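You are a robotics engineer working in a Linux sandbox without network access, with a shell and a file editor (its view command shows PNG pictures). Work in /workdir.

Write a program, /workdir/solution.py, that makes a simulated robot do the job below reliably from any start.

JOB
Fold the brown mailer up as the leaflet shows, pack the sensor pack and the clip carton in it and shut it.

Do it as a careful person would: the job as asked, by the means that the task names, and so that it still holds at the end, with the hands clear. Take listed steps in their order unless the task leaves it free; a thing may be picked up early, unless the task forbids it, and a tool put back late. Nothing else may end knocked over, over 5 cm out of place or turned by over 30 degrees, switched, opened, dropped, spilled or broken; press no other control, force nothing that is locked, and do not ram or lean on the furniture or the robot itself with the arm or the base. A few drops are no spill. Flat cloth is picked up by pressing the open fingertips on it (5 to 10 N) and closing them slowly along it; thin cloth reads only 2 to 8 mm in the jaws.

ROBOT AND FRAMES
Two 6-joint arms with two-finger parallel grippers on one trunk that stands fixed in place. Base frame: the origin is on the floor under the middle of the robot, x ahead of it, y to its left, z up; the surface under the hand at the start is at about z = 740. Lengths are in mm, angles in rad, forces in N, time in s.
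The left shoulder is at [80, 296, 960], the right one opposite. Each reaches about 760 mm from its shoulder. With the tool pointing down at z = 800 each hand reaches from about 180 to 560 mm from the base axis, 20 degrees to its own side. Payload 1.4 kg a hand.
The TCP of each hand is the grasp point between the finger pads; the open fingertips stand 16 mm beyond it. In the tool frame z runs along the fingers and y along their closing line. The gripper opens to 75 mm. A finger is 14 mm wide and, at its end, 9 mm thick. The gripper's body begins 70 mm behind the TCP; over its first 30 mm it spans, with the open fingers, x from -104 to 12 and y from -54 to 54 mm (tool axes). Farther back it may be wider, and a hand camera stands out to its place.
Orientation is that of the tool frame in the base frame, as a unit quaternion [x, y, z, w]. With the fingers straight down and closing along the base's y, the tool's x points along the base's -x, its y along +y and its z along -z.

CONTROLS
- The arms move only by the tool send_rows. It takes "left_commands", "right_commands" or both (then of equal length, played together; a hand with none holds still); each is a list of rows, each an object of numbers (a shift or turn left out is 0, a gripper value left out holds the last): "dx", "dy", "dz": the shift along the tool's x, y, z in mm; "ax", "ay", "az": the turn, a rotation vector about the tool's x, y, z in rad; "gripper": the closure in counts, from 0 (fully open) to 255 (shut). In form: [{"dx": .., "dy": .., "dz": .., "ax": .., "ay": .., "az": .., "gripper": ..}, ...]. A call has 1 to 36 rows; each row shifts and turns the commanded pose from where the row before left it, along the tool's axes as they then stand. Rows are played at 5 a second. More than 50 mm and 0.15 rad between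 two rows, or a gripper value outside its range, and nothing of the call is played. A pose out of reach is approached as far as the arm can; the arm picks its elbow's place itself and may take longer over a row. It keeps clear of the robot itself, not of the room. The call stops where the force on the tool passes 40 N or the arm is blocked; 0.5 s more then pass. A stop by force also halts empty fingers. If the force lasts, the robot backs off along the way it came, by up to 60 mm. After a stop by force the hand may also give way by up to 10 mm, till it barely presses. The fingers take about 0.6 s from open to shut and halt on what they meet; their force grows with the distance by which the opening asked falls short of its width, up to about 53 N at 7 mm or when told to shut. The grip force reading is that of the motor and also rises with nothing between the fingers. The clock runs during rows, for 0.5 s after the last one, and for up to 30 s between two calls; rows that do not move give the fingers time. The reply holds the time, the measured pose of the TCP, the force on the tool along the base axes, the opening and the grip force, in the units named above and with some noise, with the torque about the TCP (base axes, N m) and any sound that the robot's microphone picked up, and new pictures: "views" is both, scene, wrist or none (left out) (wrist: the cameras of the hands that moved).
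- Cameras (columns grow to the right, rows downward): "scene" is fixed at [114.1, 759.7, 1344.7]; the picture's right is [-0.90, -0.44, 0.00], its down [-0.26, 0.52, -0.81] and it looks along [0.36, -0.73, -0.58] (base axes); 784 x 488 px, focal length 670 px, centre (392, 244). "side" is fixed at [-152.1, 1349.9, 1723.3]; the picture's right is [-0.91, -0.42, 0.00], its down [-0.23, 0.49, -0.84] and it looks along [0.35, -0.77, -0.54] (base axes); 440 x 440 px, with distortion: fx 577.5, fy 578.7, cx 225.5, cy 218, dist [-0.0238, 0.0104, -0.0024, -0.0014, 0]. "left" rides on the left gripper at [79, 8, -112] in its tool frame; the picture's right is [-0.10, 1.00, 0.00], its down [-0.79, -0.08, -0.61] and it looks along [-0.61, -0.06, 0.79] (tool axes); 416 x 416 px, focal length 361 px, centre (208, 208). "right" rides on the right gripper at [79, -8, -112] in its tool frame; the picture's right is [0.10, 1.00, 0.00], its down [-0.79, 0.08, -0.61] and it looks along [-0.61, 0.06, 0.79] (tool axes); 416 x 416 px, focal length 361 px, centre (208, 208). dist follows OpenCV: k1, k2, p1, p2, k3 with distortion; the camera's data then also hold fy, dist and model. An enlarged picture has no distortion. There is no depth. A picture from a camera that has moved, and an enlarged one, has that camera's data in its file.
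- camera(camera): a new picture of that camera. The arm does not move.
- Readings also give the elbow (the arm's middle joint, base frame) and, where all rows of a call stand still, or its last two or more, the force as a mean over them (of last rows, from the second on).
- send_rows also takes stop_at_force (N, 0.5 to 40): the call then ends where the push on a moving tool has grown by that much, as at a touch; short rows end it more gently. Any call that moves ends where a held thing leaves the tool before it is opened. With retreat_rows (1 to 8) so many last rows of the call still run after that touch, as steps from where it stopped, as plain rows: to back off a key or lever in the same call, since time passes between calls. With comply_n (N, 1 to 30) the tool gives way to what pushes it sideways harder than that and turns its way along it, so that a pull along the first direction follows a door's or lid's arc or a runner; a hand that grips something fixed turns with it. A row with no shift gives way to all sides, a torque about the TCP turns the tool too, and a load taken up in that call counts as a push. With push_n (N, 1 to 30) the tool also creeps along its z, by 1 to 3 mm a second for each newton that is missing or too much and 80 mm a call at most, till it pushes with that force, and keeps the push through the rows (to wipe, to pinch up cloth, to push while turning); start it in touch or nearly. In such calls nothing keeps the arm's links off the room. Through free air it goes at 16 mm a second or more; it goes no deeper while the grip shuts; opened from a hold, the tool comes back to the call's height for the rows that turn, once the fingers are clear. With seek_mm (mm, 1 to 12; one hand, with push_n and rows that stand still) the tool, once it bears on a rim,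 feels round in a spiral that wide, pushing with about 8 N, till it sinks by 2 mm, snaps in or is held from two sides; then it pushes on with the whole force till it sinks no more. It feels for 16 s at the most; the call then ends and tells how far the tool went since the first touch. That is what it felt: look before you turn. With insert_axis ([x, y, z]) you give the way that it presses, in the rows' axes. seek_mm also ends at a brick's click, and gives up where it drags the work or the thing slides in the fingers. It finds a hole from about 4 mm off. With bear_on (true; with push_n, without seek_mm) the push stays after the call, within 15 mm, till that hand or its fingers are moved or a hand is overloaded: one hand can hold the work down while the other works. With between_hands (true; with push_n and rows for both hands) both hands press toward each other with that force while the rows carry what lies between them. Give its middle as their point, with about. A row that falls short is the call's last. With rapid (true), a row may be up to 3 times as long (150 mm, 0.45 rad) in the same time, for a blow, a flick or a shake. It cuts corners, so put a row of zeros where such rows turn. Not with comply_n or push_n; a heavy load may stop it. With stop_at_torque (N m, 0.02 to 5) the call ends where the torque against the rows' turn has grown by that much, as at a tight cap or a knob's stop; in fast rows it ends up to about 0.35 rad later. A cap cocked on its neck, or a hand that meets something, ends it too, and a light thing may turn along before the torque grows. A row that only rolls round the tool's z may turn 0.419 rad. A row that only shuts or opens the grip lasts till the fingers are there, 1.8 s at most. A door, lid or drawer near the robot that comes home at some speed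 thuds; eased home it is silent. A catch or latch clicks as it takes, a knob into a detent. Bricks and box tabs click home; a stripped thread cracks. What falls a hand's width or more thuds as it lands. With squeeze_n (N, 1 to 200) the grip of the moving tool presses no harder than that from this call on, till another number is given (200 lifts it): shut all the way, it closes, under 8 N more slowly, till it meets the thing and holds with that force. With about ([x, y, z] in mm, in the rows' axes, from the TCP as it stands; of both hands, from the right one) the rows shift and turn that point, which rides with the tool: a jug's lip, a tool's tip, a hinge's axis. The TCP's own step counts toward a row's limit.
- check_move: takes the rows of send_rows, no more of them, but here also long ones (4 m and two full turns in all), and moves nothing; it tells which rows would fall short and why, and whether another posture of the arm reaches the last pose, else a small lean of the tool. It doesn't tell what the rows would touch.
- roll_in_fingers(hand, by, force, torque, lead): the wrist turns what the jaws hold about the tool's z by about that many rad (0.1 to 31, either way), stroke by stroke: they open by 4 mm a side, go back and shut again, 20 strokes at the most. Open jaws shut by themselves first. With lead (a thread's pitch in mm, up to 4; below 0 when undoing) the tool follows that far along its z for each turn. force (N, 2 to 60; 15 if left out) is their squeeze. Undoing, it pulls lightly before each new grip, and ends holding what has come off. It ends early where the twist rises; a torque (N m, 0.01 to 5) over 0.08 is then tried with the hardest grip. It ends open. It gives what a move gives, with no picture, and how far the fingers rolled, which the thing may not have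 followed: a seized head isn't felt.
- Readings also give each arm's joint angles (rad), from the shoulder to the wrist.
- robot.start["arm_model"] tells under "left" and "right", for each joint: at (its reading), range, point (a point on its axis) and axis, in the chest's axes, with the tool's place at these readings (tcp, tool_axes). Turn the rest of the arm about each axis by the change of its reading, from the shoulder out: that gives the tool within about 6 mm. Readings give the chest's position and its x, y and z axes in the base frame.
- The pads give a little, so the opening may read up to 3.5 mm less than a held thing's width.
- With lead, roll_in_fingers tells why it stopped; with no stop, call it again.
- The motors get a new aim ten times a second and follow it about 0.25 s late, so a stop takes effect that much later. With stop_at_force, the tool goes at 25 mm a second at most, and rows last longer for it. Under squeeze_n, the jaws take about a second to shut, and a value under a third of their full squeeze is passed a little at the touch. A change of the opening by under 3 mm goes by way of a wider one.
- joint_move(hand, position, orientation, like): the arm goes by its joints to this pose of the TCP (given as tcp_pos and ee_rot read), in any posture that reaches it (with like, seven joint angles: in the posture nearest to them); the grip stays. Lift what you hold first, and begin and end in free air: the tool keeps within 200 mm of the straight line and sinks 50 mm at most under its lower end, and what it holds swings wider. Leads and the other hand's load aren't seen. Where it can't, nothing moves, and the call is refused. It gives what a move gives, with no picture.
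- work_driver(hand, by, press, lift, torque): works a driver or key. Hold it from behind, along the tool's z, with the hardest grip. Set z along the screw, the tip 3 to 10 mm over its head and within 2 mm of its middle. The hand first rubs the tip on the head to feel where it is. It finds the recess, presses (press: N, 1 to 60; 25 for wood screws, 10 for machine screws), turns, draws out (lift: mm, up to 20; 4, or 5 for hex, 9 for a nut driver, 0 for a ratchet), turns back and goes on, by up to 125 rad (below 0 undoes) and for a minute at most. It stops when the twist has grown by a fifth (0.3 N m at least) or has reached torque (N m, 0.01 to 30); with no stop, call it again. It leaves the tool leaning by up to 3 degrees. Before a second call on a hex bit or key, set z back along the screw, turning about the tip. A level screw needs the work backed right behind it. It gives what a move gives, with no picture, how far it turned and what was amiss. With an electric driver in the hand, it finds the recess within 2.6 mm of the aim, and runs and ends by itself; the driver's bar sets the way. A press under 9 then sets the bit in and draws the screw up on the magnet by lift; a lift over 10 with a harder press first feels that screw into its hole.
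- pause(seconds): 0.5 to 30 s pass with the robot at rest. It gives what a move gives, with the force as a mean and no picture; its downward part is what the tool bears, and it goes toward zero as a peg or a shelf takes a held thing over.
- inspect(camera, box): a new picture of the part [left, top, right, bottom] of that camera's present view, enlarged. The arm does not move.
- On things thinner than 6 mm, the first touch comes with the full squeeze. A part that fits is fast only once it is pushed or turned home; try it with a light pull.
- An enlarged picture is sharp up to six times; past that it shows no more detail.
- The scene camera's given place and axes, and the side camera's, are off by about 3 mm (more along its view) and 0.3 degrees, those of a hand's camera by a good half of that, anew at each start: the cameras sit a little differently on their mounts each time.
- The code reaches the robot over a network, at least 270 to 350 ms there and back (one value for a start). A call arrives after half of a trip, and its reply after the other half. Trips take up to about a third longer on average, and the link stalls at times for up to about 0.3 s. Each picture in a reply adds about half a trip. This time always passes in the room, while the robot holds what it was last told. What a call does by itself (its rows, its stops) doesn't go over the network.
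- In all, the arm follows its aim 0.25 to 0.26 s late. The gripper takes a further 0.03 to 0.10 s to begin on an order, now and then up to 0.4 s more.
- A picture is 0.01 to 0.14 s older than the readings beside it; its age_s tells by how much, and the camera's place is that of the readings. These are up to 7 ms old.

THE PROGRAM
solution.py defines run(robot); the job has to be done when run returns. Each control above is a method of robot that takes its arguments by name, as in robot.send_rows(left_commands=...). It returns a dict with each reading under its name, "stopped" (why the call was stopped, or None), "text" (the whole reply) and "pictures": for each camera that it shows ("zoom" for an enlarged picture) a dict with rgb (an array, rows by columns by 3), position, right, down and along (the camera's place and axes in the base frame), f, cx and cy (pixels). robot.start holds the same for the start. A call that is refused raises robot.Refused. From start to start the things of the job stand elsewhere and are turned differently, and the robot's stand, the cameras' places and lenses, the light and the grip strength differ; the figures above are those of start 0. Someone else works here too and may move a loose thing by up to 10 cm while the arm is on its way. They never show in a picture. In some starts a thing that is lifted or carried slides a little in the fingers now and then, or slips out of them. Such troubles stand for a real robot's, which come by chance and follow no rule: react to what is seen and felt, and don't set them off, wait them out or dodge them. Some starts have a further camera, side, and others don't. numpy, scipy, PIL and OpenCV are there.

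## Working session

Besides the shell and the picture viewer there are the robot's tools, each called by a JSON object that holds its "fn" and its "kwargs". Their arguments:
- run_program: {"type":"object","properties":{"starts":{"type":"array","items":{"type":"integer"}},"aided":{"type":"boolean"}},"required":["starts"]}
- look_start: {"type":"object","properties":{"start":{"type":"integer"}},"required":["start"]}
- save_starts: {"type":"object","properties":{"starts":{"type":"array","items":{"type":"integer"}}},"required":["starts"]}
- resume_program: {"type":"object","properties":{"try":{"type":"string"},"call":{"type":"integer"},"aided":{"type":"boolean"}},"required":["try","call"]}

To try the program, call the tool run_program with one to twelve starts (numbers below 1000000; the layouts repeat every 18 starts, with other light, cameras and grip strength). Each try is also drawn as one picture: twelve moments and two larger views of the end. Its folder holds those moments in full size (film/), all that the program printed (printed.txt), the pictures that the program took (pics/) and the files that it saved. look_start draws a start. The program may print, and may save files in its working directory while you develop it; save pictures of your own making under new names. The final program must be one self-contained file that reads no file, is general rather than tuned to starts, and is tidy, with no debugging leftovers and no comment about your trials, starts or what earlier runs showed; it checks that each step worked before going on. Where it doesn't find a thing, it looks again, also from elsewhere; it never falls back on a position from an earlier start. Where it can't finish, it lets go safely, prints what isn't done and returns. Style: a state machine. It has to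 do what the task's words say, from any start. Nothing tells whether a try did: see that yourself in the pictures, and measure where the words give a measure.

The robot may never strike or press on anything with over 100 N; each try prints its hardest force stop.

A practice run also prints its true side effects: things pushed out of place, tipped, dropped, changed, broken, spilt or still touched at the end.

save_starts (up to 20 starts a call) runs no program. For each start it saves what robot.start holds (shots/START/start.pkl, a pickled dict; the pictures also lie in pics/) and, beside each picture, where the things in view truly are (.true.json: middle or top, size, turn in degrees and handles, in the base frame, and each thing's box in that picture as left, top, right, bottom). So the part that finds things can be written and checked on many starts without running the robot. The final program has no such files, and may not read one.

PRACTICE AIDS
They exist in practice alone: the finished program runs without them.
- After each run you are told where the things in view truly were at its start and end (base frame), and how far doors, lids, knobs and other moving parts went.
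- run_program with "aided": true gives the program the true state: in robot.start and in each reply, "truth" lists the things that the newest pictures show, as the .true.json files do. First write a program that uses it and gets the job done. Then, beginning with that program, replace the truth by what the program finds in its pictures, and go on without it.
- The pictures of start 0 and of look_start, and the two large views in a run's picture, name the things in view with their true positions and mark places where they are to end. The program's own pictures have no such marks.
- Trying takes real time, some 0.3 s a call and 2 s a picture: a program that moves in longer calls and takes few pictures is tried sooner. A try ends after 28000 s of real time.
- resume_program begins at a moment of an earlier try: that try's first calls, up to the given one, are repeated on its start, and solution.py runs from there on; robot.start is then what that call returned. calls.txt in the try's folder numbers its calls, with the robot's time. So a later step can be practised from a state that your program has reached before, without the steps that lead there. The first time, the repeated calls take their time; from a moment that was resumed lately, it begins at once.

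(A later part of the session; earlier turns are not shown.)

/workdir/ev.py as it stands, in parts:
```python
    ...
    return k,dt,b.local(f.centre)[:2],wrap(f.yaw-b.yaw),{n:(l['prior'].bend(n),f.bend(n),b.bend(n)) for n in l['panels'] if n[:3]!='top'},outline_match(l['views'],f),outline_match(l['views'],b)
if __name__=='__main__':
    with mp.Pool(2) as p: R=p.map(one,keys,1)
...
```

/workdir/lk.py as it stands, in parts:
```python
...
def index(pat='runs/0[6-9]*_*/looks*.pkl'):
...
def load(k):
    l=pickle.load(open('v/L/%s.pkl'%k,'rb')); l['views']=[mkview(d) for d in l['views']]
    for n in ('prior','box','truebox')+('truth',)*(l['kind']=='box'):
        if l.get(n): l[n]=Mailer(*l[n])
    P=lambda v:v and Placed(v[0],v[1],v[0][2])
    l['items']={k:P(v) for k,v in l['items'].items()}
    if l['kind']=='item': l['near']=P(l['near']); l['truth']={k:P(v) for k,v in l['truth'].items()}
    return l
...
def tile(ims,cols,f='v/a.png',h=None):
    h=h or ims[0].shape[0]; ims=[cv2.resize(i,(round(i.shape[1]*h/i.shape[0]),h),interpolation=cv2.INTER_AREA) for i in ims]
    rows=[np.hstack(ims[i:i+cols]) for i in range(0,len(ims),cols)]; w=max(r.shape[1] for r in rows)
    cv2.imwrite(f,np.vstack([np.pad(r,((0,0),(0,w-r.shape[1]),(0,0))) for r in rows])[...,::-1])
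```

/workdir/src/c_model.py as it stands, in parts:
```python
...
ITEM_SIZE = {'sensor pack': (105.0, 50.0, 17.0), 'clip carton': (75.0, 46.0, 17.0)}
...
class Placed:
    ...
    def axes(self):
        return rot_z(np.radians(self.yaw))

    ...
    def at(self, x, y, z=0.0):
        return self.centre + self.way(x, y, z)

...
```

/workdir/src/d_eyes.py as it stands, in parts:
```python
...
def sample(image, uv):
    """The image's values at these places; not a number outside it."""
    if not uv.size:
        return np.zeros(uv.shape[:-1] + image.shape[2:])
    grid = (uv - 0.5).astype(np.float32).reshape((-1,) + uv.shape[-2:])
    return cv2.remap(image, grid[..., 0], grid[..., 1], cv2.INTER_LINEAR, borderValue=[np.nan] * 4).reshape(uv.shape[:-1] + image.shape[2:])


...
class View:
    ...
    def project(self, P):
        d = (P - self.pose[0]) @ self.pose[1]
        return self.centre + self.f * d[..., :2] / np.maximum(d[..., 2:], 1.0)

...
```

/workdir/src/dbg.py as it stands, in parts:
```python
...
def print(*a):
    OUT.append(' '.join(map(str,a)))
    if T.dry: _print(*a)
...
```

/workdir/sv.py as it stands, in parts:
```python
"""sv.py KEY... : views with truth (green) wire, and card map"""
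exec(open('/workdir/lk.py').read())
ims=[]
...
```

```bash
cd /workdir && sed -n 481,960p src/f_job.py
```

```text
        def contact(ear, angle, radius, off=0.0):
            normal = ear.ray(angle + 90)
            push = (not off) * 0.7 * ear.moment(angle) / radius * normal
            return Way(ear.hinge + radius * ear.ray(angle) - (1 + off) * normal, R, push, support(R, normal))

        hands.grip(**{OTHER[hand]: 69})
        self.touch_down(OTHER[hand], Way(box.at(-45 * s, 0, 2), tool(box.yaw + 90 - 90 * s, 25), at=(7, 0, 16)), 9)
        for wall, along in (('back', -15), ('front', 15)):
            name = wall + '_ear' + side
            if box.angle[name] > 82:
                continue
            first, ear = (Flap(shape, name, along) for shape in (box, box.folded(**{wall: 85})))
            start = contact(first, first.rest, 44, 12)
            start = start.shifted(max(0, TABLE_Z + 13 - (start.tcp() + R @ sole(R))[2]) * UP)
            self.travel(hand, start.shifted(box.way(35 * s, 0, 25)))
            hands.move(15, **{hand: [start.shifted(box.way(30 * s, 0, 0)), start]})
            sweep = [contact(ear, a, np.interp(a, (0, 80), (42, 31))) for a in np.linspace(ear.rest, 158, 13)]
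            hands.move(6, settle=1, **{hand: sweep})
            say('ear', hand)
            hands.wait(9)
            hands.move(8, **{hand: [contact(ear, a, 31, 0.1) for a in (140, 120, 100, 80)] + [contact(ear, 70, 31, 8)]})
            hands.move(20, **{hand: hands.goal[hand].shifted(box.way(45 * s, 0, 45))})
            self.box = self.box.folded(**{name: 90})
        self.rise(OTHER[hand], 90)

    def press_ear(self, side, wall, R):
        """Presses an ear down onto the base, which stands its wall upright."""
        box, hand, d = self.box, HAND_AT[side], 1 if wall == 'back' else -1
        ways = [Way(box.folded(**{wall: angle}).on(wall + '_ear' + side, SIGN[side] * 121, d * 100.5), R, -force * UP, (-7 * d, 0, 16))
                for angle, force in zip(np.linspace(box.angle[wall], 92, 4), (0, 1.5, 2.5, 4))]
        self.travel(hand, ways[0].shifted(30 * UP))
        self.hands.move(5, settle=2, **{hand: ways})
        say(wall, hand)

    def release_ear(self, hand, wall):
        self.hands.move(5, **{hand: [self.hands.goal[hand].shifted(self.box.way(0, y if wall == 'back' else -y, z)) for y, z in ((3, 3), (8, 19))]})
        self.hands.move(15, **{hand: self.hands.goal[hand].shifted(30 * UP)})
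        self.box = self.box.folded(**{wall: 85})

    def square_walls(self, side):
        for wall in ('back', 'front'):
            if self.box.angle[wall] < 85:
                self.press_ear(side, wall, leaning(self.box, 0, 0))
                self.release_ear(HAND_AT[side], wall)

    def hold_base(self, side, work):
        holder = OTHER[HAND_AT[side]]
        points = [self.box.at(SIGN[side] * x, 0, 2) for x in (-10, -30)]
        self.touch_down(holder, self.holding_way(holder, points, work, self.obstacles())[0], 11)

    def pry_side(self, side):
        panel = Flap(self.box, 'inner' + side)
        R = panel.turn(-8, -90 * SIGN[side])
        self.hold_base(side, [panel.edge(R, 0, 12), panel.edge(R, 62)])
        self.pry(HAND_AT[side], panel, R, 62, (4, 3)[self.visits['pry side ' + side] % 2])
        self.box = self.box.folded(**{'top' + side: 14, 'inner' + side: 6})

    def roll_side(self, side):
        """Rolls a side panel over the ears and locks it; if its tabs do not take, lets it spring back clear of the fingers."""
        hands, hand, heard = self.hands, HAND_AT[side], self.hands.clicks
        if self.box.angle['outer' + side] < 75:
            self.tabs[side] = 0
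        try:
            self.curl_side(side)
            self.seat_tabs(hand, heard + 2 - self.tabs[side])
        finally:
            self.tabs[side] += hands.clicks - heard
            if self.tabs[side] < 2 and hands.point(hand)[2] < TABLE_Z + 70:
                hands.grip(**{hand: 75})
                hands.move(6, **{hand: hands.goal[hand].shifted(self.box.way(20 * SIGN[side], 0, 4))})
            self.rise(hand, 80)
        if hands.point(OTHER[hand])[2] < TABLE_Z + 70:
            self.release_ear(OTHER[hand], 'back')

    def curl_side(self, side):
        """Pushes the side panel up and over, till the fingers stand astride the double wall.

        The other hand holds the base at first, and then keeps the back wall upright by its far ear."""
        hands, box, hand, s, far = self.hands, self.box, HAND_AT[side], SIGN[side], 'RL'.replace(side, '')
        ways = [Way(box.at(78 * s, -8, 22), tool(box.yaw + 90, 12), opening=20)]
        if box.angle['top' + side] + box.angle['inner' + side] > 150:
            hands.grip(**{hand: 44})
            self.travel(hand, ways[0].backed(60))
        else:
            ways = rolling_ways(box, side) + ways
            self.hold_base(side, ways[:-4])
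            self.travel(hand, ways[0].shifted(box.way(30 * s, 0, 10)))
            hands.move(10, **{hand: ways[0].shifted(box.way(10 * s, 0, 0))})
            hands.move(5, settle=1, **{hand: ways[:-4]})
            say('up', hand)
            self.rise(OTHER[hand], 90)
        ear, other = box.on('back_ear' + far, -s * 121, 100.5), [arm_balls(hand, w.tcp(), w.R, w.opening) for w in ways[-5:]]
        R, room = best((leaning(box, -s * lean, forward) for lean in (0, 10, 20) for forward in (0, 12)),
                       lambda R: min(self.room(OTHER[hand], Way(ear, R), 0, (), other), 30) - 30 * (1 + R[2, 2]))
        say('ear holder %.0f' % room)
        if box.angle['outer' + far] < 30 and room > 12:
            self.press_ear(far, 'back', R)
        else:
            self.rest(OTHER[hand])
        for way in ways[-4:]:
            try:
                hands.move(4, **{hand: way})
            except Slip:
                hands.move(4, **{hand: way})
        say('over', hand)
        self.box = box.folded(**dict.fromkeys(SIDE_WALL[side], 90))

    def seat_tabs(self, hand, clicks):
        """Squeezes the double wall till its tabs stand over the slots, then drags the inner wall down till they have clicked."""
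        hands, R = self.hands, self.hands.goal[hand].R
        for squeeze, push in ((8, 15), (11, 20), (5, 12)):
            hands.grip(45, **{hand: 0})
            grasp = Way(hands.point(hand), R)
            say('squeezed', hand)
            hands.grip(squeeze, **{hand: 0})
            try:
                hands.move(4, settle=2, **{hand: grasp.shifted(-3 * UP, -push * UP)})
            except Snag as snag:
                print('pushing the tabs home:', snag)
            hands.move(8, **{hand: Way(hands.point(hand), R)})
            hands.grip(**{hand: 20})
            hands.move(6, **{hand: grasp})
            if hands.clicks >= clicks:
                return

    # ---- the items

    def move_item(self, name, goal):
        """Takes an item across its width and lays it down at the goal."""
        hands, width, place = self.hands, ITEM_SIZE[name][1], self.items[name]

        def grasp(place, flip, tilt):
            R = tool(place.yaw + flip, tilt)
            return Way(place.at(0, 0, 7), R, at=(sole(R)[0], 0, 16))

        def hover(way):
            return way.shifted(70 * UP + 30 * way.R[:, 0] * [1, 1, 0])

        def score(option):
            hand, flip, end_flip, tilt = option
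            take, leave = grasp(place, flip, tilt), grasp(goal, end_flip, tilt)
            rooms = (self.least_room(hand, [take, take.shifted(70 * UP), hover(take)], 75, things),
                     self.least_room(hand, [leave, leave.shifted(78 * UP)], width + 7, things))
            return min(*rooms, 25) - abs(tilt) / 10

        things = np.vstack([self.box.raised()] + [item_points(*item) for item in self.items.items() if item[0] != name])
        (hand, flip, end_flip, tilt), room = best(product(SIDE, (0, 180), (0, 180), (0, 8, 18, 30, -15, -28)), score)
        say('pick %s %s %.0f' % (hand, tilt, room))
        self.rest(OTHER[hand])
        hands.grip(**{hand: 75})
        for _ in range(3):
            self.travel(hand, hover(grasp(place, flip, tilt)))
            seen = self.eyes.spot_item(name, self.eyes.hand_views(hand), self.box, self.items, place)
            if not seen:
                raise Snag('the %s is no longer where it was' % name)
            flip += 180 * (abs(wrap(seen.yaw - place.yaw)) > 90)
            still, place = seen.near(place, 20, 15, 180), seen
            self.items[name] = place
            if still:
                break
        take, leave = grasp(place, flip, tilt), grasp(goal, end_flip, tilt).shifted(2 * UP)
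        hands.move(14, settle=1, **{hand: [take.shifted(40 * UP), take]})
        hands.grip(15, **{hand: 0})
        say('held', hand)
        if abs(hands.gap(hand) - width) > 7:
            raise Snag('the fingers missed the %s' % name)
        self.load[hand] = (item_points(name, self.items.pop(name)) - 17 * UP - take.tcp()) @ take.R
        try:
            hands.move(20, **{hand: take.shifted(70 * UP)})
            self.travel(hand, leave.shifted(76 * UP))
            if abs(hands.gap(hand) - width) > 7:
                raise Snag('the %s slipped out' % name)
        except Snag:
            if hands.gap(hand) > width - 7 and hands.reply[hand + '_grip_force'] > 5:
                self.travel(hand, take.shifted(60 * UP))
                hands.move(12, **{hand: take})
            raise
        finally:
            del self.load[hand]
            self.items[name] = Placed(hands.point(hand), place.yaw)
        self.items[name] = goal
        hands.move(8, settle=2, **{hand: leave.shifted(66 * UP)})
        hands.move(10, settle=1, **{hand: leave})
        hands.grip(**{hand: width + 7})
        say('laid', hand)
        self.rise(hand, 76)

    def park(self, name):
        """Lays an item aside, clear of the blank and of the hands' work."""
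        s = np.sign(self.find(name).centre[1])
        things = np.vstack([item_points(*item) for item in self.items.items() if item[0] != name] + [self.box.points()])
        spots = [Placed((x, s * y), 0) for x in (370, 410, 450, 490) for y in (410, 435, 460)]
        self.move_item(name, best(spots, lambda p: min(cdist(item_points(name, p), things).min(), 90) - np.hypot(*(p.centre[:2] - (410, 410 * s))) / 4)[0])
        self.find(name)

    def packed(self, name):
        """Whether the item lies in the box, clear of the places of the wings and the tuck flap."""
        corners = self.box.local(item_points(name, self.items[name]))[:, :2] if name in self.items else np.inf
        return (np.abs(corners - np.array([0, 4])) < (65, 39.5)).all()

    def pack(self, name):
        self.find(name)
        self.move_item(name, Placed(self.box.at(0, 1), self.box.yaw, TABLE_Z + (2 if name == 'sensor pack' else 19)))
        self.find(name)

    # ---- the lid

    def fold_wings(self):
        """Both hands fold the wings in at once, so that their pushes cancel, and bring the lid upright."""
        hands, box = self.hands, self.box
        rest = box.angle['lid']

        def contact(side, lid, wing, slide):
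            shape, R = box.folded(lid=lid, **{'wing' + side: wing}), leaning(box, 45 * SIGN[side], 22)
            normal, down = shape.normal('wing' + side), unit(box.way(0, -0.3, -1))
            steep = normal @ R[:, 2] > 0
            point = shape.on('wing' + side, SIGN[side] * (108 if steep else 127), 186, 0)
            lever = np.cross(box.way(1, 0), point - shape.on('lid', 0, 111.4))
            push = (0.6 * wing + 5) / (31 if steep else 50) * normal * (wing > 0)
            push = push + np.clip((min(lid - rest, 55) - push @ lever) / max(down @ lever, 20), 0, 1.2) * down
            return Way(point - box.way(0, slide), R, push, support(R, normal) - (0, 0, 0 if steep else 16))

        marks = ((rest, 0, 0), (rest + 10, 15, 0), (rest + 20, 32, 0), (-16, 50, 1), (-12, 70, 3), (-6, 88, 6), (0, 100, 8),
                 (14, 102, 10), (28, 104, 10), (45, 106, 10))
        ways = {hand: [contact(side, max(lid, rest), max(wing, box.angle['wing' + side]), slide) for lid, wing, slide in marks]
                for side, hand in HAND_AT.items()}
        for side, hand in HAND_AT.items():
            self.travel(hand, ways[hand][0].shifted(box.way(40 * SIGN[side], 0, 0)))
            hands.move(10, **{hand: ways[hand][0].shifted(box.way(8 * SIGN[side], 0, -4))})
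        hands.move(6, settle=1, **ways)
        say('wings', 'left')
        hands.move(8, **{hand: [contact(side, *m) for m in ((20, 100, 12), (0, 90, 14))] for side, hand in HAND_AT.items()})
        hands.move(8, **{hand: hands.goal[hand].shifted(box.way(45 * SIGN[side], 0, 15)) for side, hand in HAND_AT.items()})
        self.box = box.moved(box.at(0, -18), box.yaw).folded(lid=-5, wingR=58, wingL=58)

    def fold_tuck(self):
        """Pinches the tuck flap of the upright lid and turns it over, while the other hand holds the box down by its load."""
        hands, box = self.hands, self.box

        def grasp(lid, fold, lean, load=1.0):
            shape = box.folded(lid=lid, tuck=fold)
            turn = rot(np.radians(box.angle['back'] - 90 + lid + fold) * box.way(1, 0))
            return Way(shape.on('tuck', 20 + (lean - 45) / 3, 233), turn @ leaning(box, lean, 0, 90), -load * fold / 90 * shape.normal('lid'))

        lid, fold = box.angle['lid'], box.angle['tuck']
        marks = [(np.interp(a, (fold, 85), (lid, -28)), a) for a in np.linspace(fold, 114, 10)]
        lean, _ = best((45, 50, 55, 65), lambda lean: min(
            self.least_room('right', [grasp(*marks[0], lean).backed(45)] + [grasp(*m, lean) for m in marks]), 15) - lean / 10)
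        start, ways = grasp(lid, fold, lean, 0), [grasp(*m, lean) for m in marks[1:]]
        points = [box.at(x, -8, 36) for x in (-20, 0)]
        self.touch_down('left', self.holding_way('left', points, [start] + ways[::2], self.box.raised())[0], 7)
        hands.grip(right=50)
        self.travel('right', start.backed(45))
        hands.move(10, settle=1, right=start)
        hands.grip(30, right=0)
        hands.move(8, settle=1, right=ways)
        say('over %s' % lean, 'right')
        hands.wait(10)
        hands.move(8, settle=1, right=[grasp(-14, 88, lean, 0), grasp(0, 66, lean, 0)])
        self.box = box.folded(lid=0, tuck=60)
        self.let_go('right')
        self.rise('left', 60)

    def lower_lid(self):
        """Each hand straddles a corner of the lid, keeps the wing in with one finger and brings the lid down with the other.

        Once the wings are between the side walls, one hand presses the lid down till its crease gives."""
        hands, box = self.hands, self.box

        def corner(side, lid, wing, slide, opening=42):
            s, shape = SIGN[side], box.folded(lid=lid, **{'wing' + side: wing})
            R, normal = leaning(box, 45 * s, 0, -s * np.interp(lid, (3, 60), (45, 22))), shape.normal('wing' + side)
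            push = 0.045 * max(0, wing - box.angle['wing' + side]) * normal + 0.015 * (lid - box.angle['lid']) * unit(shape.normal('lid') - UP)
            at = 7 * np.tanh(8 * normal @ R[:, 0]), -s * (21 + (opening - 42) / 8), 16
            return Way(shape.on('wing' + side, s * 107, 180, 0) - box.way(0, slide), R, push, at, opening)

        def top(lid, force):
            return on_face(box.folded(lid=lid), 'lid', -28, 182, leaning(box, -45, -8), force).shifted(box.way(0, -8), force * box.folded(lid=lid).normal('lid'))

        def release(hand):
            hands.grip(**{hand: 60})
            hands.move(10, **{hand: hands.goal[hand].backed(55)})
            hands.grip(**{hand: 0})

        rest = box.angle['lid']
        first = {hand: corner(side, rest, box.angle['wing' + side], 0, 62) for side, hand in HAND_AT.items()}
        hands.grip(left=62, right=62)
        for hand, way in first.items():
            self.travel(hand, way.backed(60))
        hands.move(10, settle=1, **first)
        marks = [(max(lid, rest), *more) for lid, *more in ((rest, 80, 0), (5, 100, 2), (20, 107, 6), (40, 110, 8), (60, 108, 8))]
        hands.move(5, settle=1, **{hand: [corner(side, *m) for m in marks] for side, hand in HAND_AT.items()})
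        say('lowered', 'left')
        self.box = box.folded(lid=60, wingR=88, wingL=88)
        release('left')
        hands.move(12, left=top(58, 0).shifted(box.way(0, 12, 22)))
        hands.move(5, settle=1, left=top(58, 1.2))
        release('right')
        self.rest('right')
        hands.move(4, settle=2, left=[top(72, 2), top(86, 2.5)])
        say('pressed', 'left')
        hands.wait(10)
        self.rise('left', 90)

    def tuck_in(self):
        """One hand stands behind the box while the other pushes the tuck flap in behind the front wall."""
        hands, box = self.hands, self.box
        R, rest, lid = leaning(box, 25, 12, 90), box.angle['tuck'], box.angle['lid']

        def tuck(lid, fold, closing=0.0):
            shape = box.folded(lid=lid, tuck=fold)
            point, creases = shape.on('tuck', 0, 252, 0), [shape.on('lid', 0, y) for y in (111.4, 216.2)]
            return Way(point, R, linkage_push(point, creases, (closing, 2 * (fold - rest)), box.way(1, 0)), support(R, box.way(0, 1, -1)))

        stop = on_face(box, 'back', 0, 98, leaning(box, -38, -12, -90), 0).shifted(box.way(0, 2))
        self.travel('left', stop.shifted(box.way(-30, 15, 35)))
        hands.move(10, settle=1, left=[stop.shifted(box.way(0, 12)), stop])
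        self.travel('right', tuck(lid, rest).backed(35))
        hands.move(8, settle=1, right=tuck(lid, rest))
        hands.move(4, settle=1, left=[stop.shifted(0, box.way(0, -push)) for push in (1, 2, 2.5)],
                   right=[tuck(lid - 2, max(rest, 72)), tuck(56, 90, -30), tuck(56, 106)])
        say('over', 'right')
        hands.move(4, settle=1, right=[tuck(66, 108, 60), tuck(73, 106, 80)])
        say('in', 'right')
        hands.move(6, left=stop.shifted(box.way(0, 10)), right=hands.goal['right'].shifted(box.way(0, -20, 10)))
        hands.move(15, left=stop.shifted(box.way(-40, 15, 45)), right=hands.goal['right'].shifted(box.way(20, -25, 70)))
        self.box = box.folded(lid=73, tuck=94)

    def press_lid(self):
        """Presses the lid down flush with the walls."""
        hands, box = self.hands, self.box

        def top(lid, force):
            return on_face(box.folded(lid=lid), 'lid', 0, 200, leaning(box, 15, 15, 90), force)

        self.travel('right', top(box.angle['lid'], 0).shifted(25 * UP))
        flush = 180 - box.angle['back']
        hands.move(4, settle=2, right=[top(box.angle['lid'], 0), top(flush - 7, 3), top(flush, 4)])
        say('shut', 'right')
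        hands.wait(10)
        self.rise('right')
        self.box = box.folded(lid=flush, tuck=84)


class Job(Folder):
    """The state machine: a state is a step and the panels that it moves, and what is seen after it decides the next."""

    TRIES = 6

    def __init__(self, robot):
        super().__init__(robot)
        self.stage = 0
        walls, lid = ('front', 'back', 'lid'), ('lid', 'wingR', 'wingL', 'tuck')
        self.states = {
            'survey': (self.survey, ()),
            'pry front wall': (self.pry_front, ('front',)),
            'raise front wall': (self.raise_front, ('front',)),
            'carry to fold': (lambda: self.carry(self.folding_place()), ('front',)),
            'fold back wall': (self.fold_back_wall, walls + ('tuck',)),
            'lean lid back': (self.lean_lid_back, walls + ('tuck',)),
            'fold front wall': (self.fold_front_wall, walls),
            'carry to pack': (partial(self.carry, PACKING_PLACE), walls),
            'fold wings': (self.fold_wings, lid),
            'fold tuck': (self.fold_tuck, lid),
            'lower lid': (self.lower_lid, lid),
            'tuck in': (self.tuck_in, ('lid', 'tuck')),
            'press lid': (self.press_lid, ('lid', 'tuck')),
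        }
        for side in SIGN:
            self.states.update({
                'fold ears ' + side: (partial(self.fold_ears, side), walls + EARS[side]),
                'square walls ' + side: (partial(self.square_walls, side), walls + EARS[side]),
                'pry side ' + side: (partial(self.pry_side, side), SIDE_WALL[side]),
                'roll side ' + side: (partial(self.roll_side, side), SIDE_WALL[side] + walls),
            })
        for name in ITEM_SIZE:
            self.states.update({'park ' + name: (partial(self.park, name), ()), 'pack ' + name: (partial(self.pack, name), ('lid',))})
        self.stages = [('the table is not surveyed and cleared', self.next_to_clear),
                       ('the front and back walls are not up', self.next_for_walls),
                       ('the side walls are not locked', self.next_for_sides),
                       ('the items are not packed', self.next_to_pack),
                       ('the lid is not shut', self.next_to_shut)]

    def next_to_clear(self):
        if not self.box or len(self.items) < len(ITEM_SIZE) and not self.visits['park sensor pack'] + self.visits['park clip carton']:
            return 'survey'
        for name in ITEM_SIZE:
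            place = self.items.get(name)
            if not place or abs(place.centre[1]) < 385 or cdist(item_points(name, place), self.box.points()).min() < 30:
                return 'park ' + name

    def next_for_walls(self):
        angle = self.box.angle
        if angle['front'] < 9:
            return 'pry front wall'
        if angle['back'] < 50:
            if angle['front'] < 35:
                return 'raise front wall'
            return 'fold back wall' if self.box.near(self.folding_place(), 16, 7) else 'carry to fold'
        if angle['lid'] > -25:
            return 'lean lid back'
        if angle['front'] < 74 and not self.visits['carry to pack']:
            return 'fold front wall'
        if not self.box.near(PACKING_PLACE, 14, 5):
            return 'carry to pack'

    def astray(self):
        return not self.box.near(PACKING_PLACE, 28, 9)

    def next_for_sides(self):
        angle = self.box.angle
        open_sides = [side for side in SIGN if self.tabs[side] < 2]
        if self.astray():
            return 'carry to pack'
        for side in open_sides:
            if min(angle[ear] for ear in EARS[side]) < (80 if self.visits['fold ears ' + side] < 2 else 70):
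                return 'fold ears ' + side
        for side in open_sides:
            if min(angle['front'], angle['back']) < 81 and angle['outer' + side] < 30 and self.visits['square walls ' + side] < 2:
                return 'square walls ' + side
        for side in open_sides:
            return ('pry side ' if sum(angle[panel] for panel in SIDE_WALL[side]) < 9 else 'roll side ') + side

    def next_to_pack(self):
        for name in ITEM_SIZE:
            if not self.packed(name):
                return 'carry to pack' if self.astray() else 'pack ' + name

    def next_to_shut(self):
        angle = self.box.angle
        if angle['lid'] < 15 and not self.box.near(Placed(PACKING_PLACE.at(0, -12), PACKING_PLACE.yaw), 32, 9):
            return 'carry to pack'
        if min(angle['wingR'], angle['wingL']) < 35 or angle['lid'] < -22:
            return 'fold wings'
        if angle['tuck'] < 40:
            return 'fold tuck'
        if angle['lid'] < 45:
            return 'lower lid'
        if angle['tuck'] < 74:
            return 'tuck in'
        if angle['lid'] + angle['back'] < 175:
            return 'press lid'

    def next_state(self):
            state = self.stages[self.stage][1]()
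            if state:
                return state
            self.stage += 1

    def run(self):
        state = self.next_state()
        while state and self.visits[state] < self.TRIES:
            self.visits[state] += 1
            step, panels = self.states[state]
            mark(state)
            for action in (step, partial(self.look, panels)):
                try:
                    action()
                except Snag as snag:
                    print('%s: %s' % (state, snag))
                    self.back_off()
            state = self.next_state()
        self.back_off()
        for undone, _ in self.stages[self.stage:]:
            print('Not done:', undone)


def run(robot):
    Job(robot).run()
```

```bash
cd /workdir && cat src/dbg.py; cat off2.py; cat dry2.py; cat ed.py; cat sh.sh
```

```text
# ================= practice harness (not part of the final program)
import os, pickle, time, traceback, zlib, base64
np.set_printoptions(precision=1, suppress=True, linewidth=200)
NAMES={'front wall':'front','back wall':'back','lid':'lid','tuck flap':'tuck'}
for t,n in (('L','left'),('R','right')):
    NAMES.update({n+' '+a:b+t for a,b in [('front ear','front_ear'),('back ear','back_ear'),('outer wall','outer'),('wall top','top'),('inner wall','inner'),('lid wing','wing')]})
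_print=print; OUT=[]
def print(*a):
    OUT.append(' '.join(map(str,a)))
    if T.dry: _print(*a)
class Tap:
    def __init__(s,robot):
        s.r=robot; s.start=dict(robot.start); s.n=STATE.get('n',0); s.things=dict(STATE.get('things',{})); s.log=[]; s.Refused=robot.Refused; s.dry=hasattr(type(robot),'dry'); s.note(robot.start,'start')
    def note(s,rep,name):
        for t in rep.get('truth') or []: s.things[t['name'].replace('brown mailer ','')]=t
        s.log.append({k:v for k,v in rep.items() if k not in('pictures','truth','arm_model')}|{'call':name,'n':s.n,'things':{k:(t.get('now'),t.get('centre'),t.get('yaw'),t.get('tilt')) for k,t in s.things.items()}}); s.log[-1]=pickle.dumps(s.log[-1])
        for l in rep.get('text','').split('\n'):
            if l.strip() and not l.startswith(('time_s','left_','right_','chest ','left joints','right joints','stops so far')) and name not in ('start','camera','inspect') and 'pics/' not in l and 'picture' not in l: print('  >>#%d'%s.n,l[:160])
    def __getattr__(s,name):
        def call(**k):
            try: rep=getattr(s.r,name)(**k)
            finally: s.n+=1
            s.note(rep,name); return rep
        return call
def biased(t):
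    c0,c1,dy=getattr(J,'bias',((0,0),(0,0),0))
    return np.r_[c1,0]+rot_z(np.radians(dy))@(np.r_[t['centre'][:2],0]-np.r_[c0,0]),float(t['yaw'])+dy
def true_box():
    m=T.things.get('brown mailer')
    if not m: return None
    b=Mailer(*biased(m))
    for n,t in T.things.items():
        if n in NAMES: b.angle[NAMES[n]]=t['now']
    return b
def true_item(name):
    t=T.things.get(name)
    return t and Placed(*biased(t),t['centre'][2]-8.5)
def short(k): return k.replace('front','f').replace('back','b').replace('_ear','e').replace('outer','o').replace('inner','i').replace('top','t').replace('wing','w')
def show(b):
    return '%.0f,%.0f,%.0f '%(*b.centre[:2],b.yaw)+' '.join('%s=%.0f'%(short(k),v) for k,v in b.angle.items() if abs(v)>1.5 and not (k[-1] in 'LR' and k[0]!='w' and abs(v-90)<2.6 and b.angle['inner'+k[-1]]>80))
def say(tag,hand=None,when=True):
    if not when: return
    b=true_box() or J.box; m=T.things.get('brown mailer'); t=''
    if hand:
        g=J.hands.goal[hand]; p=J.hands.point(hand,g.at)
        t='%s err%s F%s g%.0f'%(b.local(p),(p-g.p)@b.axes(),np.array(J.hands.reply[hand+'_ft_force'])@b.axes(),J.hands.gap(hand))
    print('  #%d'%T.n,tag,t,('| '+show(b)+(' z%s t%s'%(m['centre'][2],m['tilt']) if m and (m['tilt'] or m['centre'][2]>741) else '')) if hand else '')
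def plain(v): return dict(name=v.name,png=cv2.imencode('.png',v.rgb)[1].tobytes(),f=v.f,centre=v.centre,pose=v.pose,opening=getattr(v,'opening',None),q=getattr(v,'q',None),given=v.given)
def pbox(b): return b and (b.centre.tolist(),float(b.yaw),{k:float(v) for k,v in getattr(b,'angle',{}).items()})
LOOKS=[]; MARKS={}; T0=time.time()
def flush(keep):
    if len(LOOKS)>keep: pickle.dump(LOOKS,open('looks%04d.pkl'%T.n,'wb')); LOOKS.clear()
def mark(state):
    H=J.hands; flush(5)
    MARKS[T.n]=dict(n=T.n,state=state,things=dict(T.things),box=pbox(J.box),items={k:pbox(v) for k,v in J.items.items()},tabs=dict(J.tabs),visits=dict(J.visits),stage=J.stage,depth=float(J.depth),
        fixed=J.eyes.fixed,mounts={k:v.tolist() for k,v in J.eyes.mounts.items()},offset={k:v.tolist() for k,v in H.offset.items()},opening=dict(H.opening),clicks=H.clicks,
        hands={h:[np.array(x,float).tolist() for x in (*H.command[h],H.lag[h],H.goal[h].p,H.goal[h].R,H.goal[h].push,H.goal[h].at)] for h in SIDE},extra={k:getattr(J,k) for k in EXTRA if hasattr(J,k)})
    b=true_box() or J.box
    print('@%d %s t=%.0f | %s'%(T.n,state.upper(),H.reply.get('time_s',0),show(b) if b else ''))
    if state==OPT.get('stop') or len(MARKS)>OPT.get('steps',99) or J.visits[state]>OPT.get('tries',3) or H.reply.get('time_s',0)>OPT.get('tmax',2500): raise Stop()
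EXTRA=('done','bias')
class Stop(Exception): pass
class TestEyes(Eyes):
    def calibrate(s,views,box,reaches):
        if T.dry:
            b=true_box(); box.centre,box.yaw=b.centre,b.yaw; k=int(os.environ.get('OFF',0))
            for h in SIDE: s.hands.recalibrate(h,k*np.r_[0,-.01,-.007,-.07,0,0,-16,0,0,0,0,0])
            return 1
        q=super().calibrate(views,box,reaches); m=T.things.get('brown mailer')
        if m:
            J.bias=(m['centre'][:2],box.centre[:2].tolist(),float(wrap(box.yaw-m['yaw'])))
            print('  cal %.2f err %s %.1f'%(q,box.centre[:2]-m['centre'][:2],J.bias[2]))
            if abs(J.bias[2])<0.6: J.bias=J.bias[:2]+(0.,)
        LOOKS.append(dict(kind='cal',n=T.n,views=[plain(v) for v in views],fit=pbox(box),offset=dict(s.hands.offset),mounts=dict(s.mounts))) if len(views)>8 else 0
        return q
    def fit_mailer(s,views,box,panels,*a,**k):
        if T.dry: return box,1
        b=true_box()
        LOOKS.append(dict(kind='box',n=T.n,views=[plain(v) for v in views],prior=pbox(box),panels=panels,truth=pbox(b),items={k:pbox(v) for k,v in J.items.items()},state=MARKS[max(MARKS)]['state'] if MARKS else ''))
        if b and OPT.get('truth'): return b,1
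        t0=time.process_time(); f,q=super().fit_mailer(views,box,panels,*a,**k); LOOKS[-1]['fit']=pbox(f)
        w=b and ' '.join('%s%+.0f'%(short(k),f.bend(k)-b.bend(k)) for k in PANELS if abs(f.bend(k)-b.bend(k))>4.5 and k[:3]!='top')
        if q<.7 or b and (w or not f.near(b,4,1.5)): print('  fit q%.2f'%q,b and 'err %s %.1f %s'%(b.local(f.centre)[:2],wrap(f.yaw-b.yaw),w))
        return f,q
    def spot_item(s,name,views,box,items,near=None):
        t=true_item(name)
        if T.dry: return near or J.laid.get(name) or t
        LOOKS.append(dict(kind='item',n=T.n,name=name,views=[plain(v) for v in views],box=pbox(box),items={k:pbox(v) for k,v in items.items()},near=pbox(near),truth={k:pbox(true_item(k)) for k in ITEM_SIZE},truebox=pbox(true_box())))
        if OPT.get('truth') and T.things:
            seen=t and any(((u>25)&(u<np.array(v.rgb.shape[1::-1])-25)).all() for v in views for u in [v.project(t.at(0,0,17))])
            return t if seen else None
        f=super().spot_item(name,views,box,items,near); LOOKS[-1]['fit']=pbox(f)
        if t: print('  %s %s'%(name,f and 'err %s %.0f'%(f.centre-t.centre,wrap(f.yaw-t.yaw,180))))
        else: print('  %s %s'%(name,f and '%s %.0f'%(f.centre,f.yaw)))
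        return f
OFFS=os.path.exists('/workdir/v/offs.pkl') and pickle.load(open('/workdir/v/offs.pkl','rb')); MARG={}; _aim=Hands._aim
def aim(s,hand,way,slow):
    if T.dry and MARKS: k=MARKS[max(MARKS)]['state'],hand[0]; MARG[k]=min(MARG.get(k,9),s.margin(hand,way) if 'alloff' not in OPT or s.margin(hand,way)>.3 or not slow else min(true_ik(hand,way.tcp(),way.R,np.array(o[hand]))[1] for o in OFFS))
    return _aim(s,hand,way,slow)
Hands._aim=aim
class TestJob(Job):
    laid={}
    def move_item(s,name,goal):
        super().move_item(name,goal); s.laid[name]=goal
def run(robot):
    global J,T
    T=Tap(robot)
    if STATE: T.start['pictures']=dict.fromkeys(STATE['fixed'])
    if 'px' in OPT: PACKING_PLACE.centre[0]=OPT['px']
    J=TestJob(T); H=J.hands; J.eyes=TestEyes(T,H)
    if STATE:
        S=STATE; J.box=S['box'] and Mailer(*S['box']); J.items={k:Placed(v[0],v[1],v[0][2]) for k,v in S['items'].items()}
        J.tabs,J.visits,J.stage,J.depth=S['tabs'],Counter(S['visits']),S['stage'],S['depth']; J.visits[S['state']]-=1
        J.eyes.mounts={k:np.array(v) for k,v in S['mounts'].items()}; H.offset={k:np.array(v) for k,v in S['offset'].items()}; H.opening,H.clicks=S['opening'],S['clicks']
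        for k,v in S['extra'].items(): setattr(J,k,v)
        for h,v in S['hands'].items():
            v=[np.array(x) for x in v]; H.command[h]=tuple(v[:2]); H.lag[h]=v[2]; H.goal[h]=Way(*v[3:])
    try: exp() if 'exp' in globals() else J.run()
    except Stop: pass
    except Exception: print(traceback.format_exc()[-900:])
    finally:
        b=true_box() or J.box
        print('END #%d t=%.0f cpu=%.0f real=%.0f..%.0f | %s'%(T.n,H.reply.get('time_s',0),time.process_time(),T0%10000,time.time()%10000,show(b) if b else ''))
        if T.dry: print('margins',' '.join('%s/%s=%.2f'%(*k,v) for k,v in MARG.items() if v<.02))
        else:
            open('dbg.txt','w').write('\n'.join(OUT)+'\n'); _print(OUT[-1][:150])
            flush(0)
            for n,v in (('log',T.log),('marks',MARKS)): pickle.dump(v,open(n+'.pkl','wb'))
import glob,pickle,json,numpy as np
exec(compile(''.join(open(f).read() for f in sorted(glob.glob('/workdir/src/[a-z]_*.py'))),'src','exec'))
np.set_printoptions(precision=1,suppress=True,linewidth=200)
def say(*a,**k): pass
def bare(box=None):
    J=Job.__new__(Job); J.box=box; J.items={}; J.depth=585.; return J
FORMED={k:90. for k in PANELS if k[-1] in 'LR' and k[0]!='w'}|{'front':86,'back':85}

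class _H:
    offset={h:np.zeros(12) for h in SIDE}
    margin=Hands.margin
_bare=bare
def bare(box=None):
    J=_bare(box); J.hands=_H(); J.load={}; J.tabs=dict.fromkeys(SIGN,0); return J
"""dry2.py START [RUNDIR CALL]: plays solution.py on a mock (the fit returns the prior); reports reach and arm gap."""
import sys,pickle,json,glob,io,contextlib,os
import numpy as np
from scipy.spatial.transform import Rotation
G={'__name__':'dataclasses'}; exec(compile(open('solution.py').read(),'solution.py','exec'),G)
s=int(sys.argv[1]); st=pickle.load(open(f'shots/{s%18}/start.pkl','rb')); th={}
for f in glob.glob(f'shots/{s%18}/pics/*.true.json'):
    for t in json.load(open(f))['things']: th[t['name']]=t
st['truth']=list(th.values())
if len(sys.argv)>2:
    for e in pickle.load(open(sys.argv[2]+'/log.pkl','rb')):
        if isinstance(e,bytes): e=pickle.loads(e)
        if e.get('n',0)>int(sys.argv[3]): break
        if 'left_tcp_pos' in e: st.update(e)
    st['truth']=[]
st['text']=''; st['stopped']=None
class M:
    start=st; cur=dict(st); dry=1; n=0; Refused=KeyError
    def send_rows(s,**k):
        s.cur=dict(s.cur); s.cur['pictures']=st['pictures']; tr={}; s.n+=1; s.cur['truth']=[]; s.cur['text']=''
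        for h in ('left','right'):
            p=np.array(s.cur[h+'_tcp_pos']); R=Rotation.from_quat(s.cur[h+'_ee_rot']).as_matrix(); worst=(9,); tr[h]=[(p,R)]
            for r in k.get(h+'_commands',[]):
                p=p+R@[r.get(a,0) for a in('dx','dy','dz')]; R=R@G['rot']([r.get(a,0) for a in('ax','ay','az')])
                if 'gripper' in r:
                    g=75*(1-r['gripper']/255)
                    if k.get('squeeze_n')==15: g=48
                    if k.get('squeeze_n')==8: s.cur['text']='click click'
                    s.cur[h+'_finger_gap']=g
                tr[h].append((p,R)); q,m=G['ik'](h,p,R)
                if m<worst[0]: worst=(round(m,2),p.round(),np.degrees(q).round())
                C,r=G['arm_balls'](h,p,R); b=(np.hypot(np.maximum(C[:,0]-160,0),np.maximum(C[:,2]-860,0))-r).min()
                if b<5: worst=(-1,'body',round(b),p.round())
            if worst[0]<.02: print('!!path',s.n,h,*worst)
            s.cur[h+'_tcp_pos']=p; s.cur[h+'_ee_rot']=Rotation.from_matrix(R).as_quat()
        g=min(G['ball_gap'](*[G['arm_balls'](h,*tr[h][min(i,len(tr[h])-1)]) for h in tr]) for i in range(max(map(len,tr.values()))))
        if g<10: print('!!gap',s.n,round(g),s.cur['left_tcp_pos'].round(),s.cur['right_tcp_pos'].round())
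        return s.cur
    def inspect(s,camera,box=None): s.n+=1; return {'pictures':{**st['pictures'],'zoom':st['pictures']['scene']}}
    def camera(s,camera): return s.inspect(camera)
    def pause(s,**k): s.n+=1; return s.cur
b=io.StringIO()
with contextlib.redirect_stdout(b): G['run'](M())
open('v/dry%d.txt'%s,'w').write(b.getvalue())
out=[]; last=''
for l in b.getvalue().split('\n'):
    if l[:1]=='@': last=l.split(' t=')[0]
    elif l.strip() and (l[:3] not in('  #','  >') or 'tight' in l or 'holder' in l):
        out+=[last]*bool(last)+[l]; last=''
print('== dry',s); print('\n'.join(out)[:int(os.environ.get('N',1500))])
def sub(f,a,b,n=1):
    f={'A':'src/a_arm.py','B':'src/b_hands.py','C':'src/c_model.py','D':'src/d_eyes.py','E':'src/e_plan.py','F':'src/f_job.py'}.get(f,f)
    s=open(f).read(); assert s.count(a)>=1,(f,a); assert n==0 or s.count(a)==n,(f,a,s.count(a)); open(f,'w').write(s.replace(a,b))
def cut(f,a,b,new):
    f={'A':'src/a_arm.py','B':'src/b_hands.py','C':'src/c_model.py','D':'src/d_eyes.py','E':'src/e_plan.py','F':'src/f_job.py'}.get(f,f)
    s=open(f).read(); i=s.index(a); j=s.index(b,i) if b else len(s); open(f,'w').write(s[:i]+new+s[j:])
#!/bin/bash
# sh.sh RUN [FROM TO] : debug text of a run
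d=$(ls -d /workdir/runs/$(printf %03d ${1%_*})_start$([[ $1 == *_* ]] && echo ${1#*_} || echo "*")); f=$d/dbg.txt; [ -f $f ] || f=$d/printed.txt
grep -v 'stops so far' $f | sed 's/ (the readings are from.*//; s/the force on the tool passed its limit/FORCE/; s/ t=[0-9]* |/ |/; s/  */ /g; s/\[ /[/g' | awk -v a=${2:-0} -v b=${3:-99999} '{if(match($0,/[#@][0-9]+/)) n=substr($0,RSTART+1,RLENGTH-1)+0; if(n>=a&&n<=b)print}' | cut -c1-${W:-150}
```

```bash
cd /workdir && export OMP_NUM_THREADS=1 OPENBLAS_NUM_THREADS=1 && cat > si.py <<'E'
"""si.py KEY... : item looks with truth (green) and fit (red)"""
exec(open('/workdir/lk.py').read())
def rect(v,name,p,col,im):
    L,W,H=ITEM_SIZE[name]
    for z in (H,):
        c=v.project(np.array([p.at(L*a/2,W*b/2,z) for a,b in ((1,1),(1,-1),(-1,-1),(-1,1))])); cv2.polylines(im,[np.round(16*(c-.5)).astype(np.int32)],True,col,1,cv2.LINE_AA,4)
if __name__=='__main__':
    ims=[]
    for k in sys.argv[1:]:
        l=load(k)
        for v in l['views'][-1:]:
            im=v.rgb.copy()
            if not os.environ.get('RAW'):
                for n,p in l['truth'].items():
                    if p: rect(v,n,p,(0,255,0),im)
            cv2.putText(im,k,(5,15),0,.5,(255,255,0),1); ims.append(im)
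    tile(ims,int(os.environ.get('C',4)),h=int(os.environ.get('H',330)))
E
python3 - <<'E'
exec(open('/workdir/lk.py').read())
I=index()
import collections
K=[k for k,v in I.items() if v[0]=='item']
print(len(K), collections.Counter(k.split('@')[0] for k in K))
print([k for k in K if k.startswith('62_18@') or k.startswith('62_28@')])
E
```

```text
340 Counter({'62_12': 23, '62_17': 23, '62_7': 23, '62_9': 22, '62_18': 19, '62_31': 19, '62_21': 18, '61_3': 16, '61_4': 16, '62_14': 14, '62_6': 14, '60_0': 10, '60_16': 10, '60_3': 10, '61_0': 10, '61_1': 10, '61_13': 10, '61_15': 10, '61_16': 10, '61_5': 10, '61_11': 9, '60_10': 7, '61_10': 7, '61_2': 7, '61_8': 7, '62_28': 6})
['62_18@52s', '62_18@56s', '62_18@56c', '62_18@60c', '62_18@77s', '62_18@80s', '62_18@91s', '62_18@108c', '62_18@111c', '62_18@122c', '62_18@567s', '62_18@570s', '62_18@582s', '62_18@599s', '62_18@602s', '62_18@613s', '62_18@630c', '62_18@633c', '62_18@644c', '62_28@56s', '62_28@60s', '62_28@60c', '62_28@64c', '62_28@81s', '62_28@84s']
```

```bash
cd /workdir && export OMP_NUM_THREADS=1 OPENBLAS_NUM_THREADS=1 && RAW=1 C=5 H=300 python3 si.py 62_18@56s 62_18@60c 62_18@77s 62_18@80s 62_18@91s 62_18@108c 62_18@111c 62_18@122c 62_18@567s 62_18@570s 62_18@582s 62_18@599s 62_18@613s 62_18@633c 62_18@644c
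```

```text
(no output)
```

View /workdir/v/a.png

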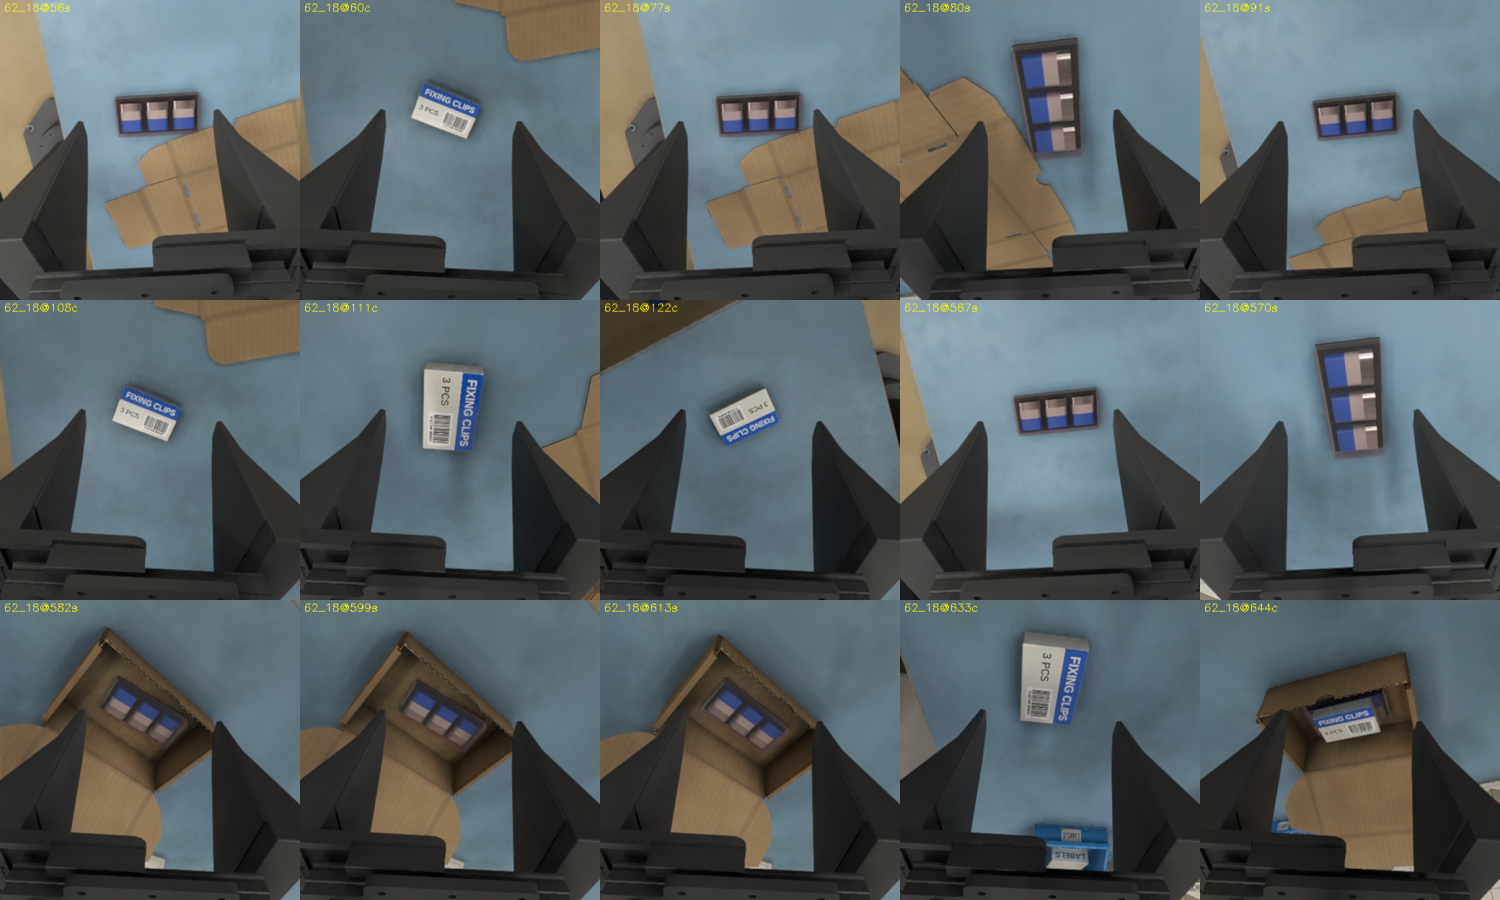

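```bash
cd /workdir && export OMP_NUM_THREADS=1 OPENBLAS_NUM_THREADS=1 && cat > t1.py <<'E'
exec(open('/workdir/lk.py').read())
I=index()
K=[k for k,v in I.items() if v[0]=='item' and v[2]]
rng=np.random.default_rng(0)
ims=[]
for c in 'sc':
    ks=[k for k in K if k[-1]==c]; rng.shuffle(ks); n=0
    for k in ks:
        l=load(k); p=l['truth'][l['name']]
        if len(l['views'])>1 or not p: continue
        v=l['views'][0]
        X,Y=np.meshgrid(np.arange(-70,70,.75),np.arange(45,-45,-.75))
        P=p.centre+np.stack([X,Y,0*X+(17 if c=='c' else 14)],-1)@p.axes().T
        im=np.nan_to_num(sample(v.rgb.astype(np.float32),v.project(P))).astype(np.uint8)
        cv2.putText(im,k,(2,10),0,.35,(255,255,0),1); ims.append(im); n+=1
        if n==32: break
tile(ims,8)
E
python3 t1.py
```

```text
(no output)
```

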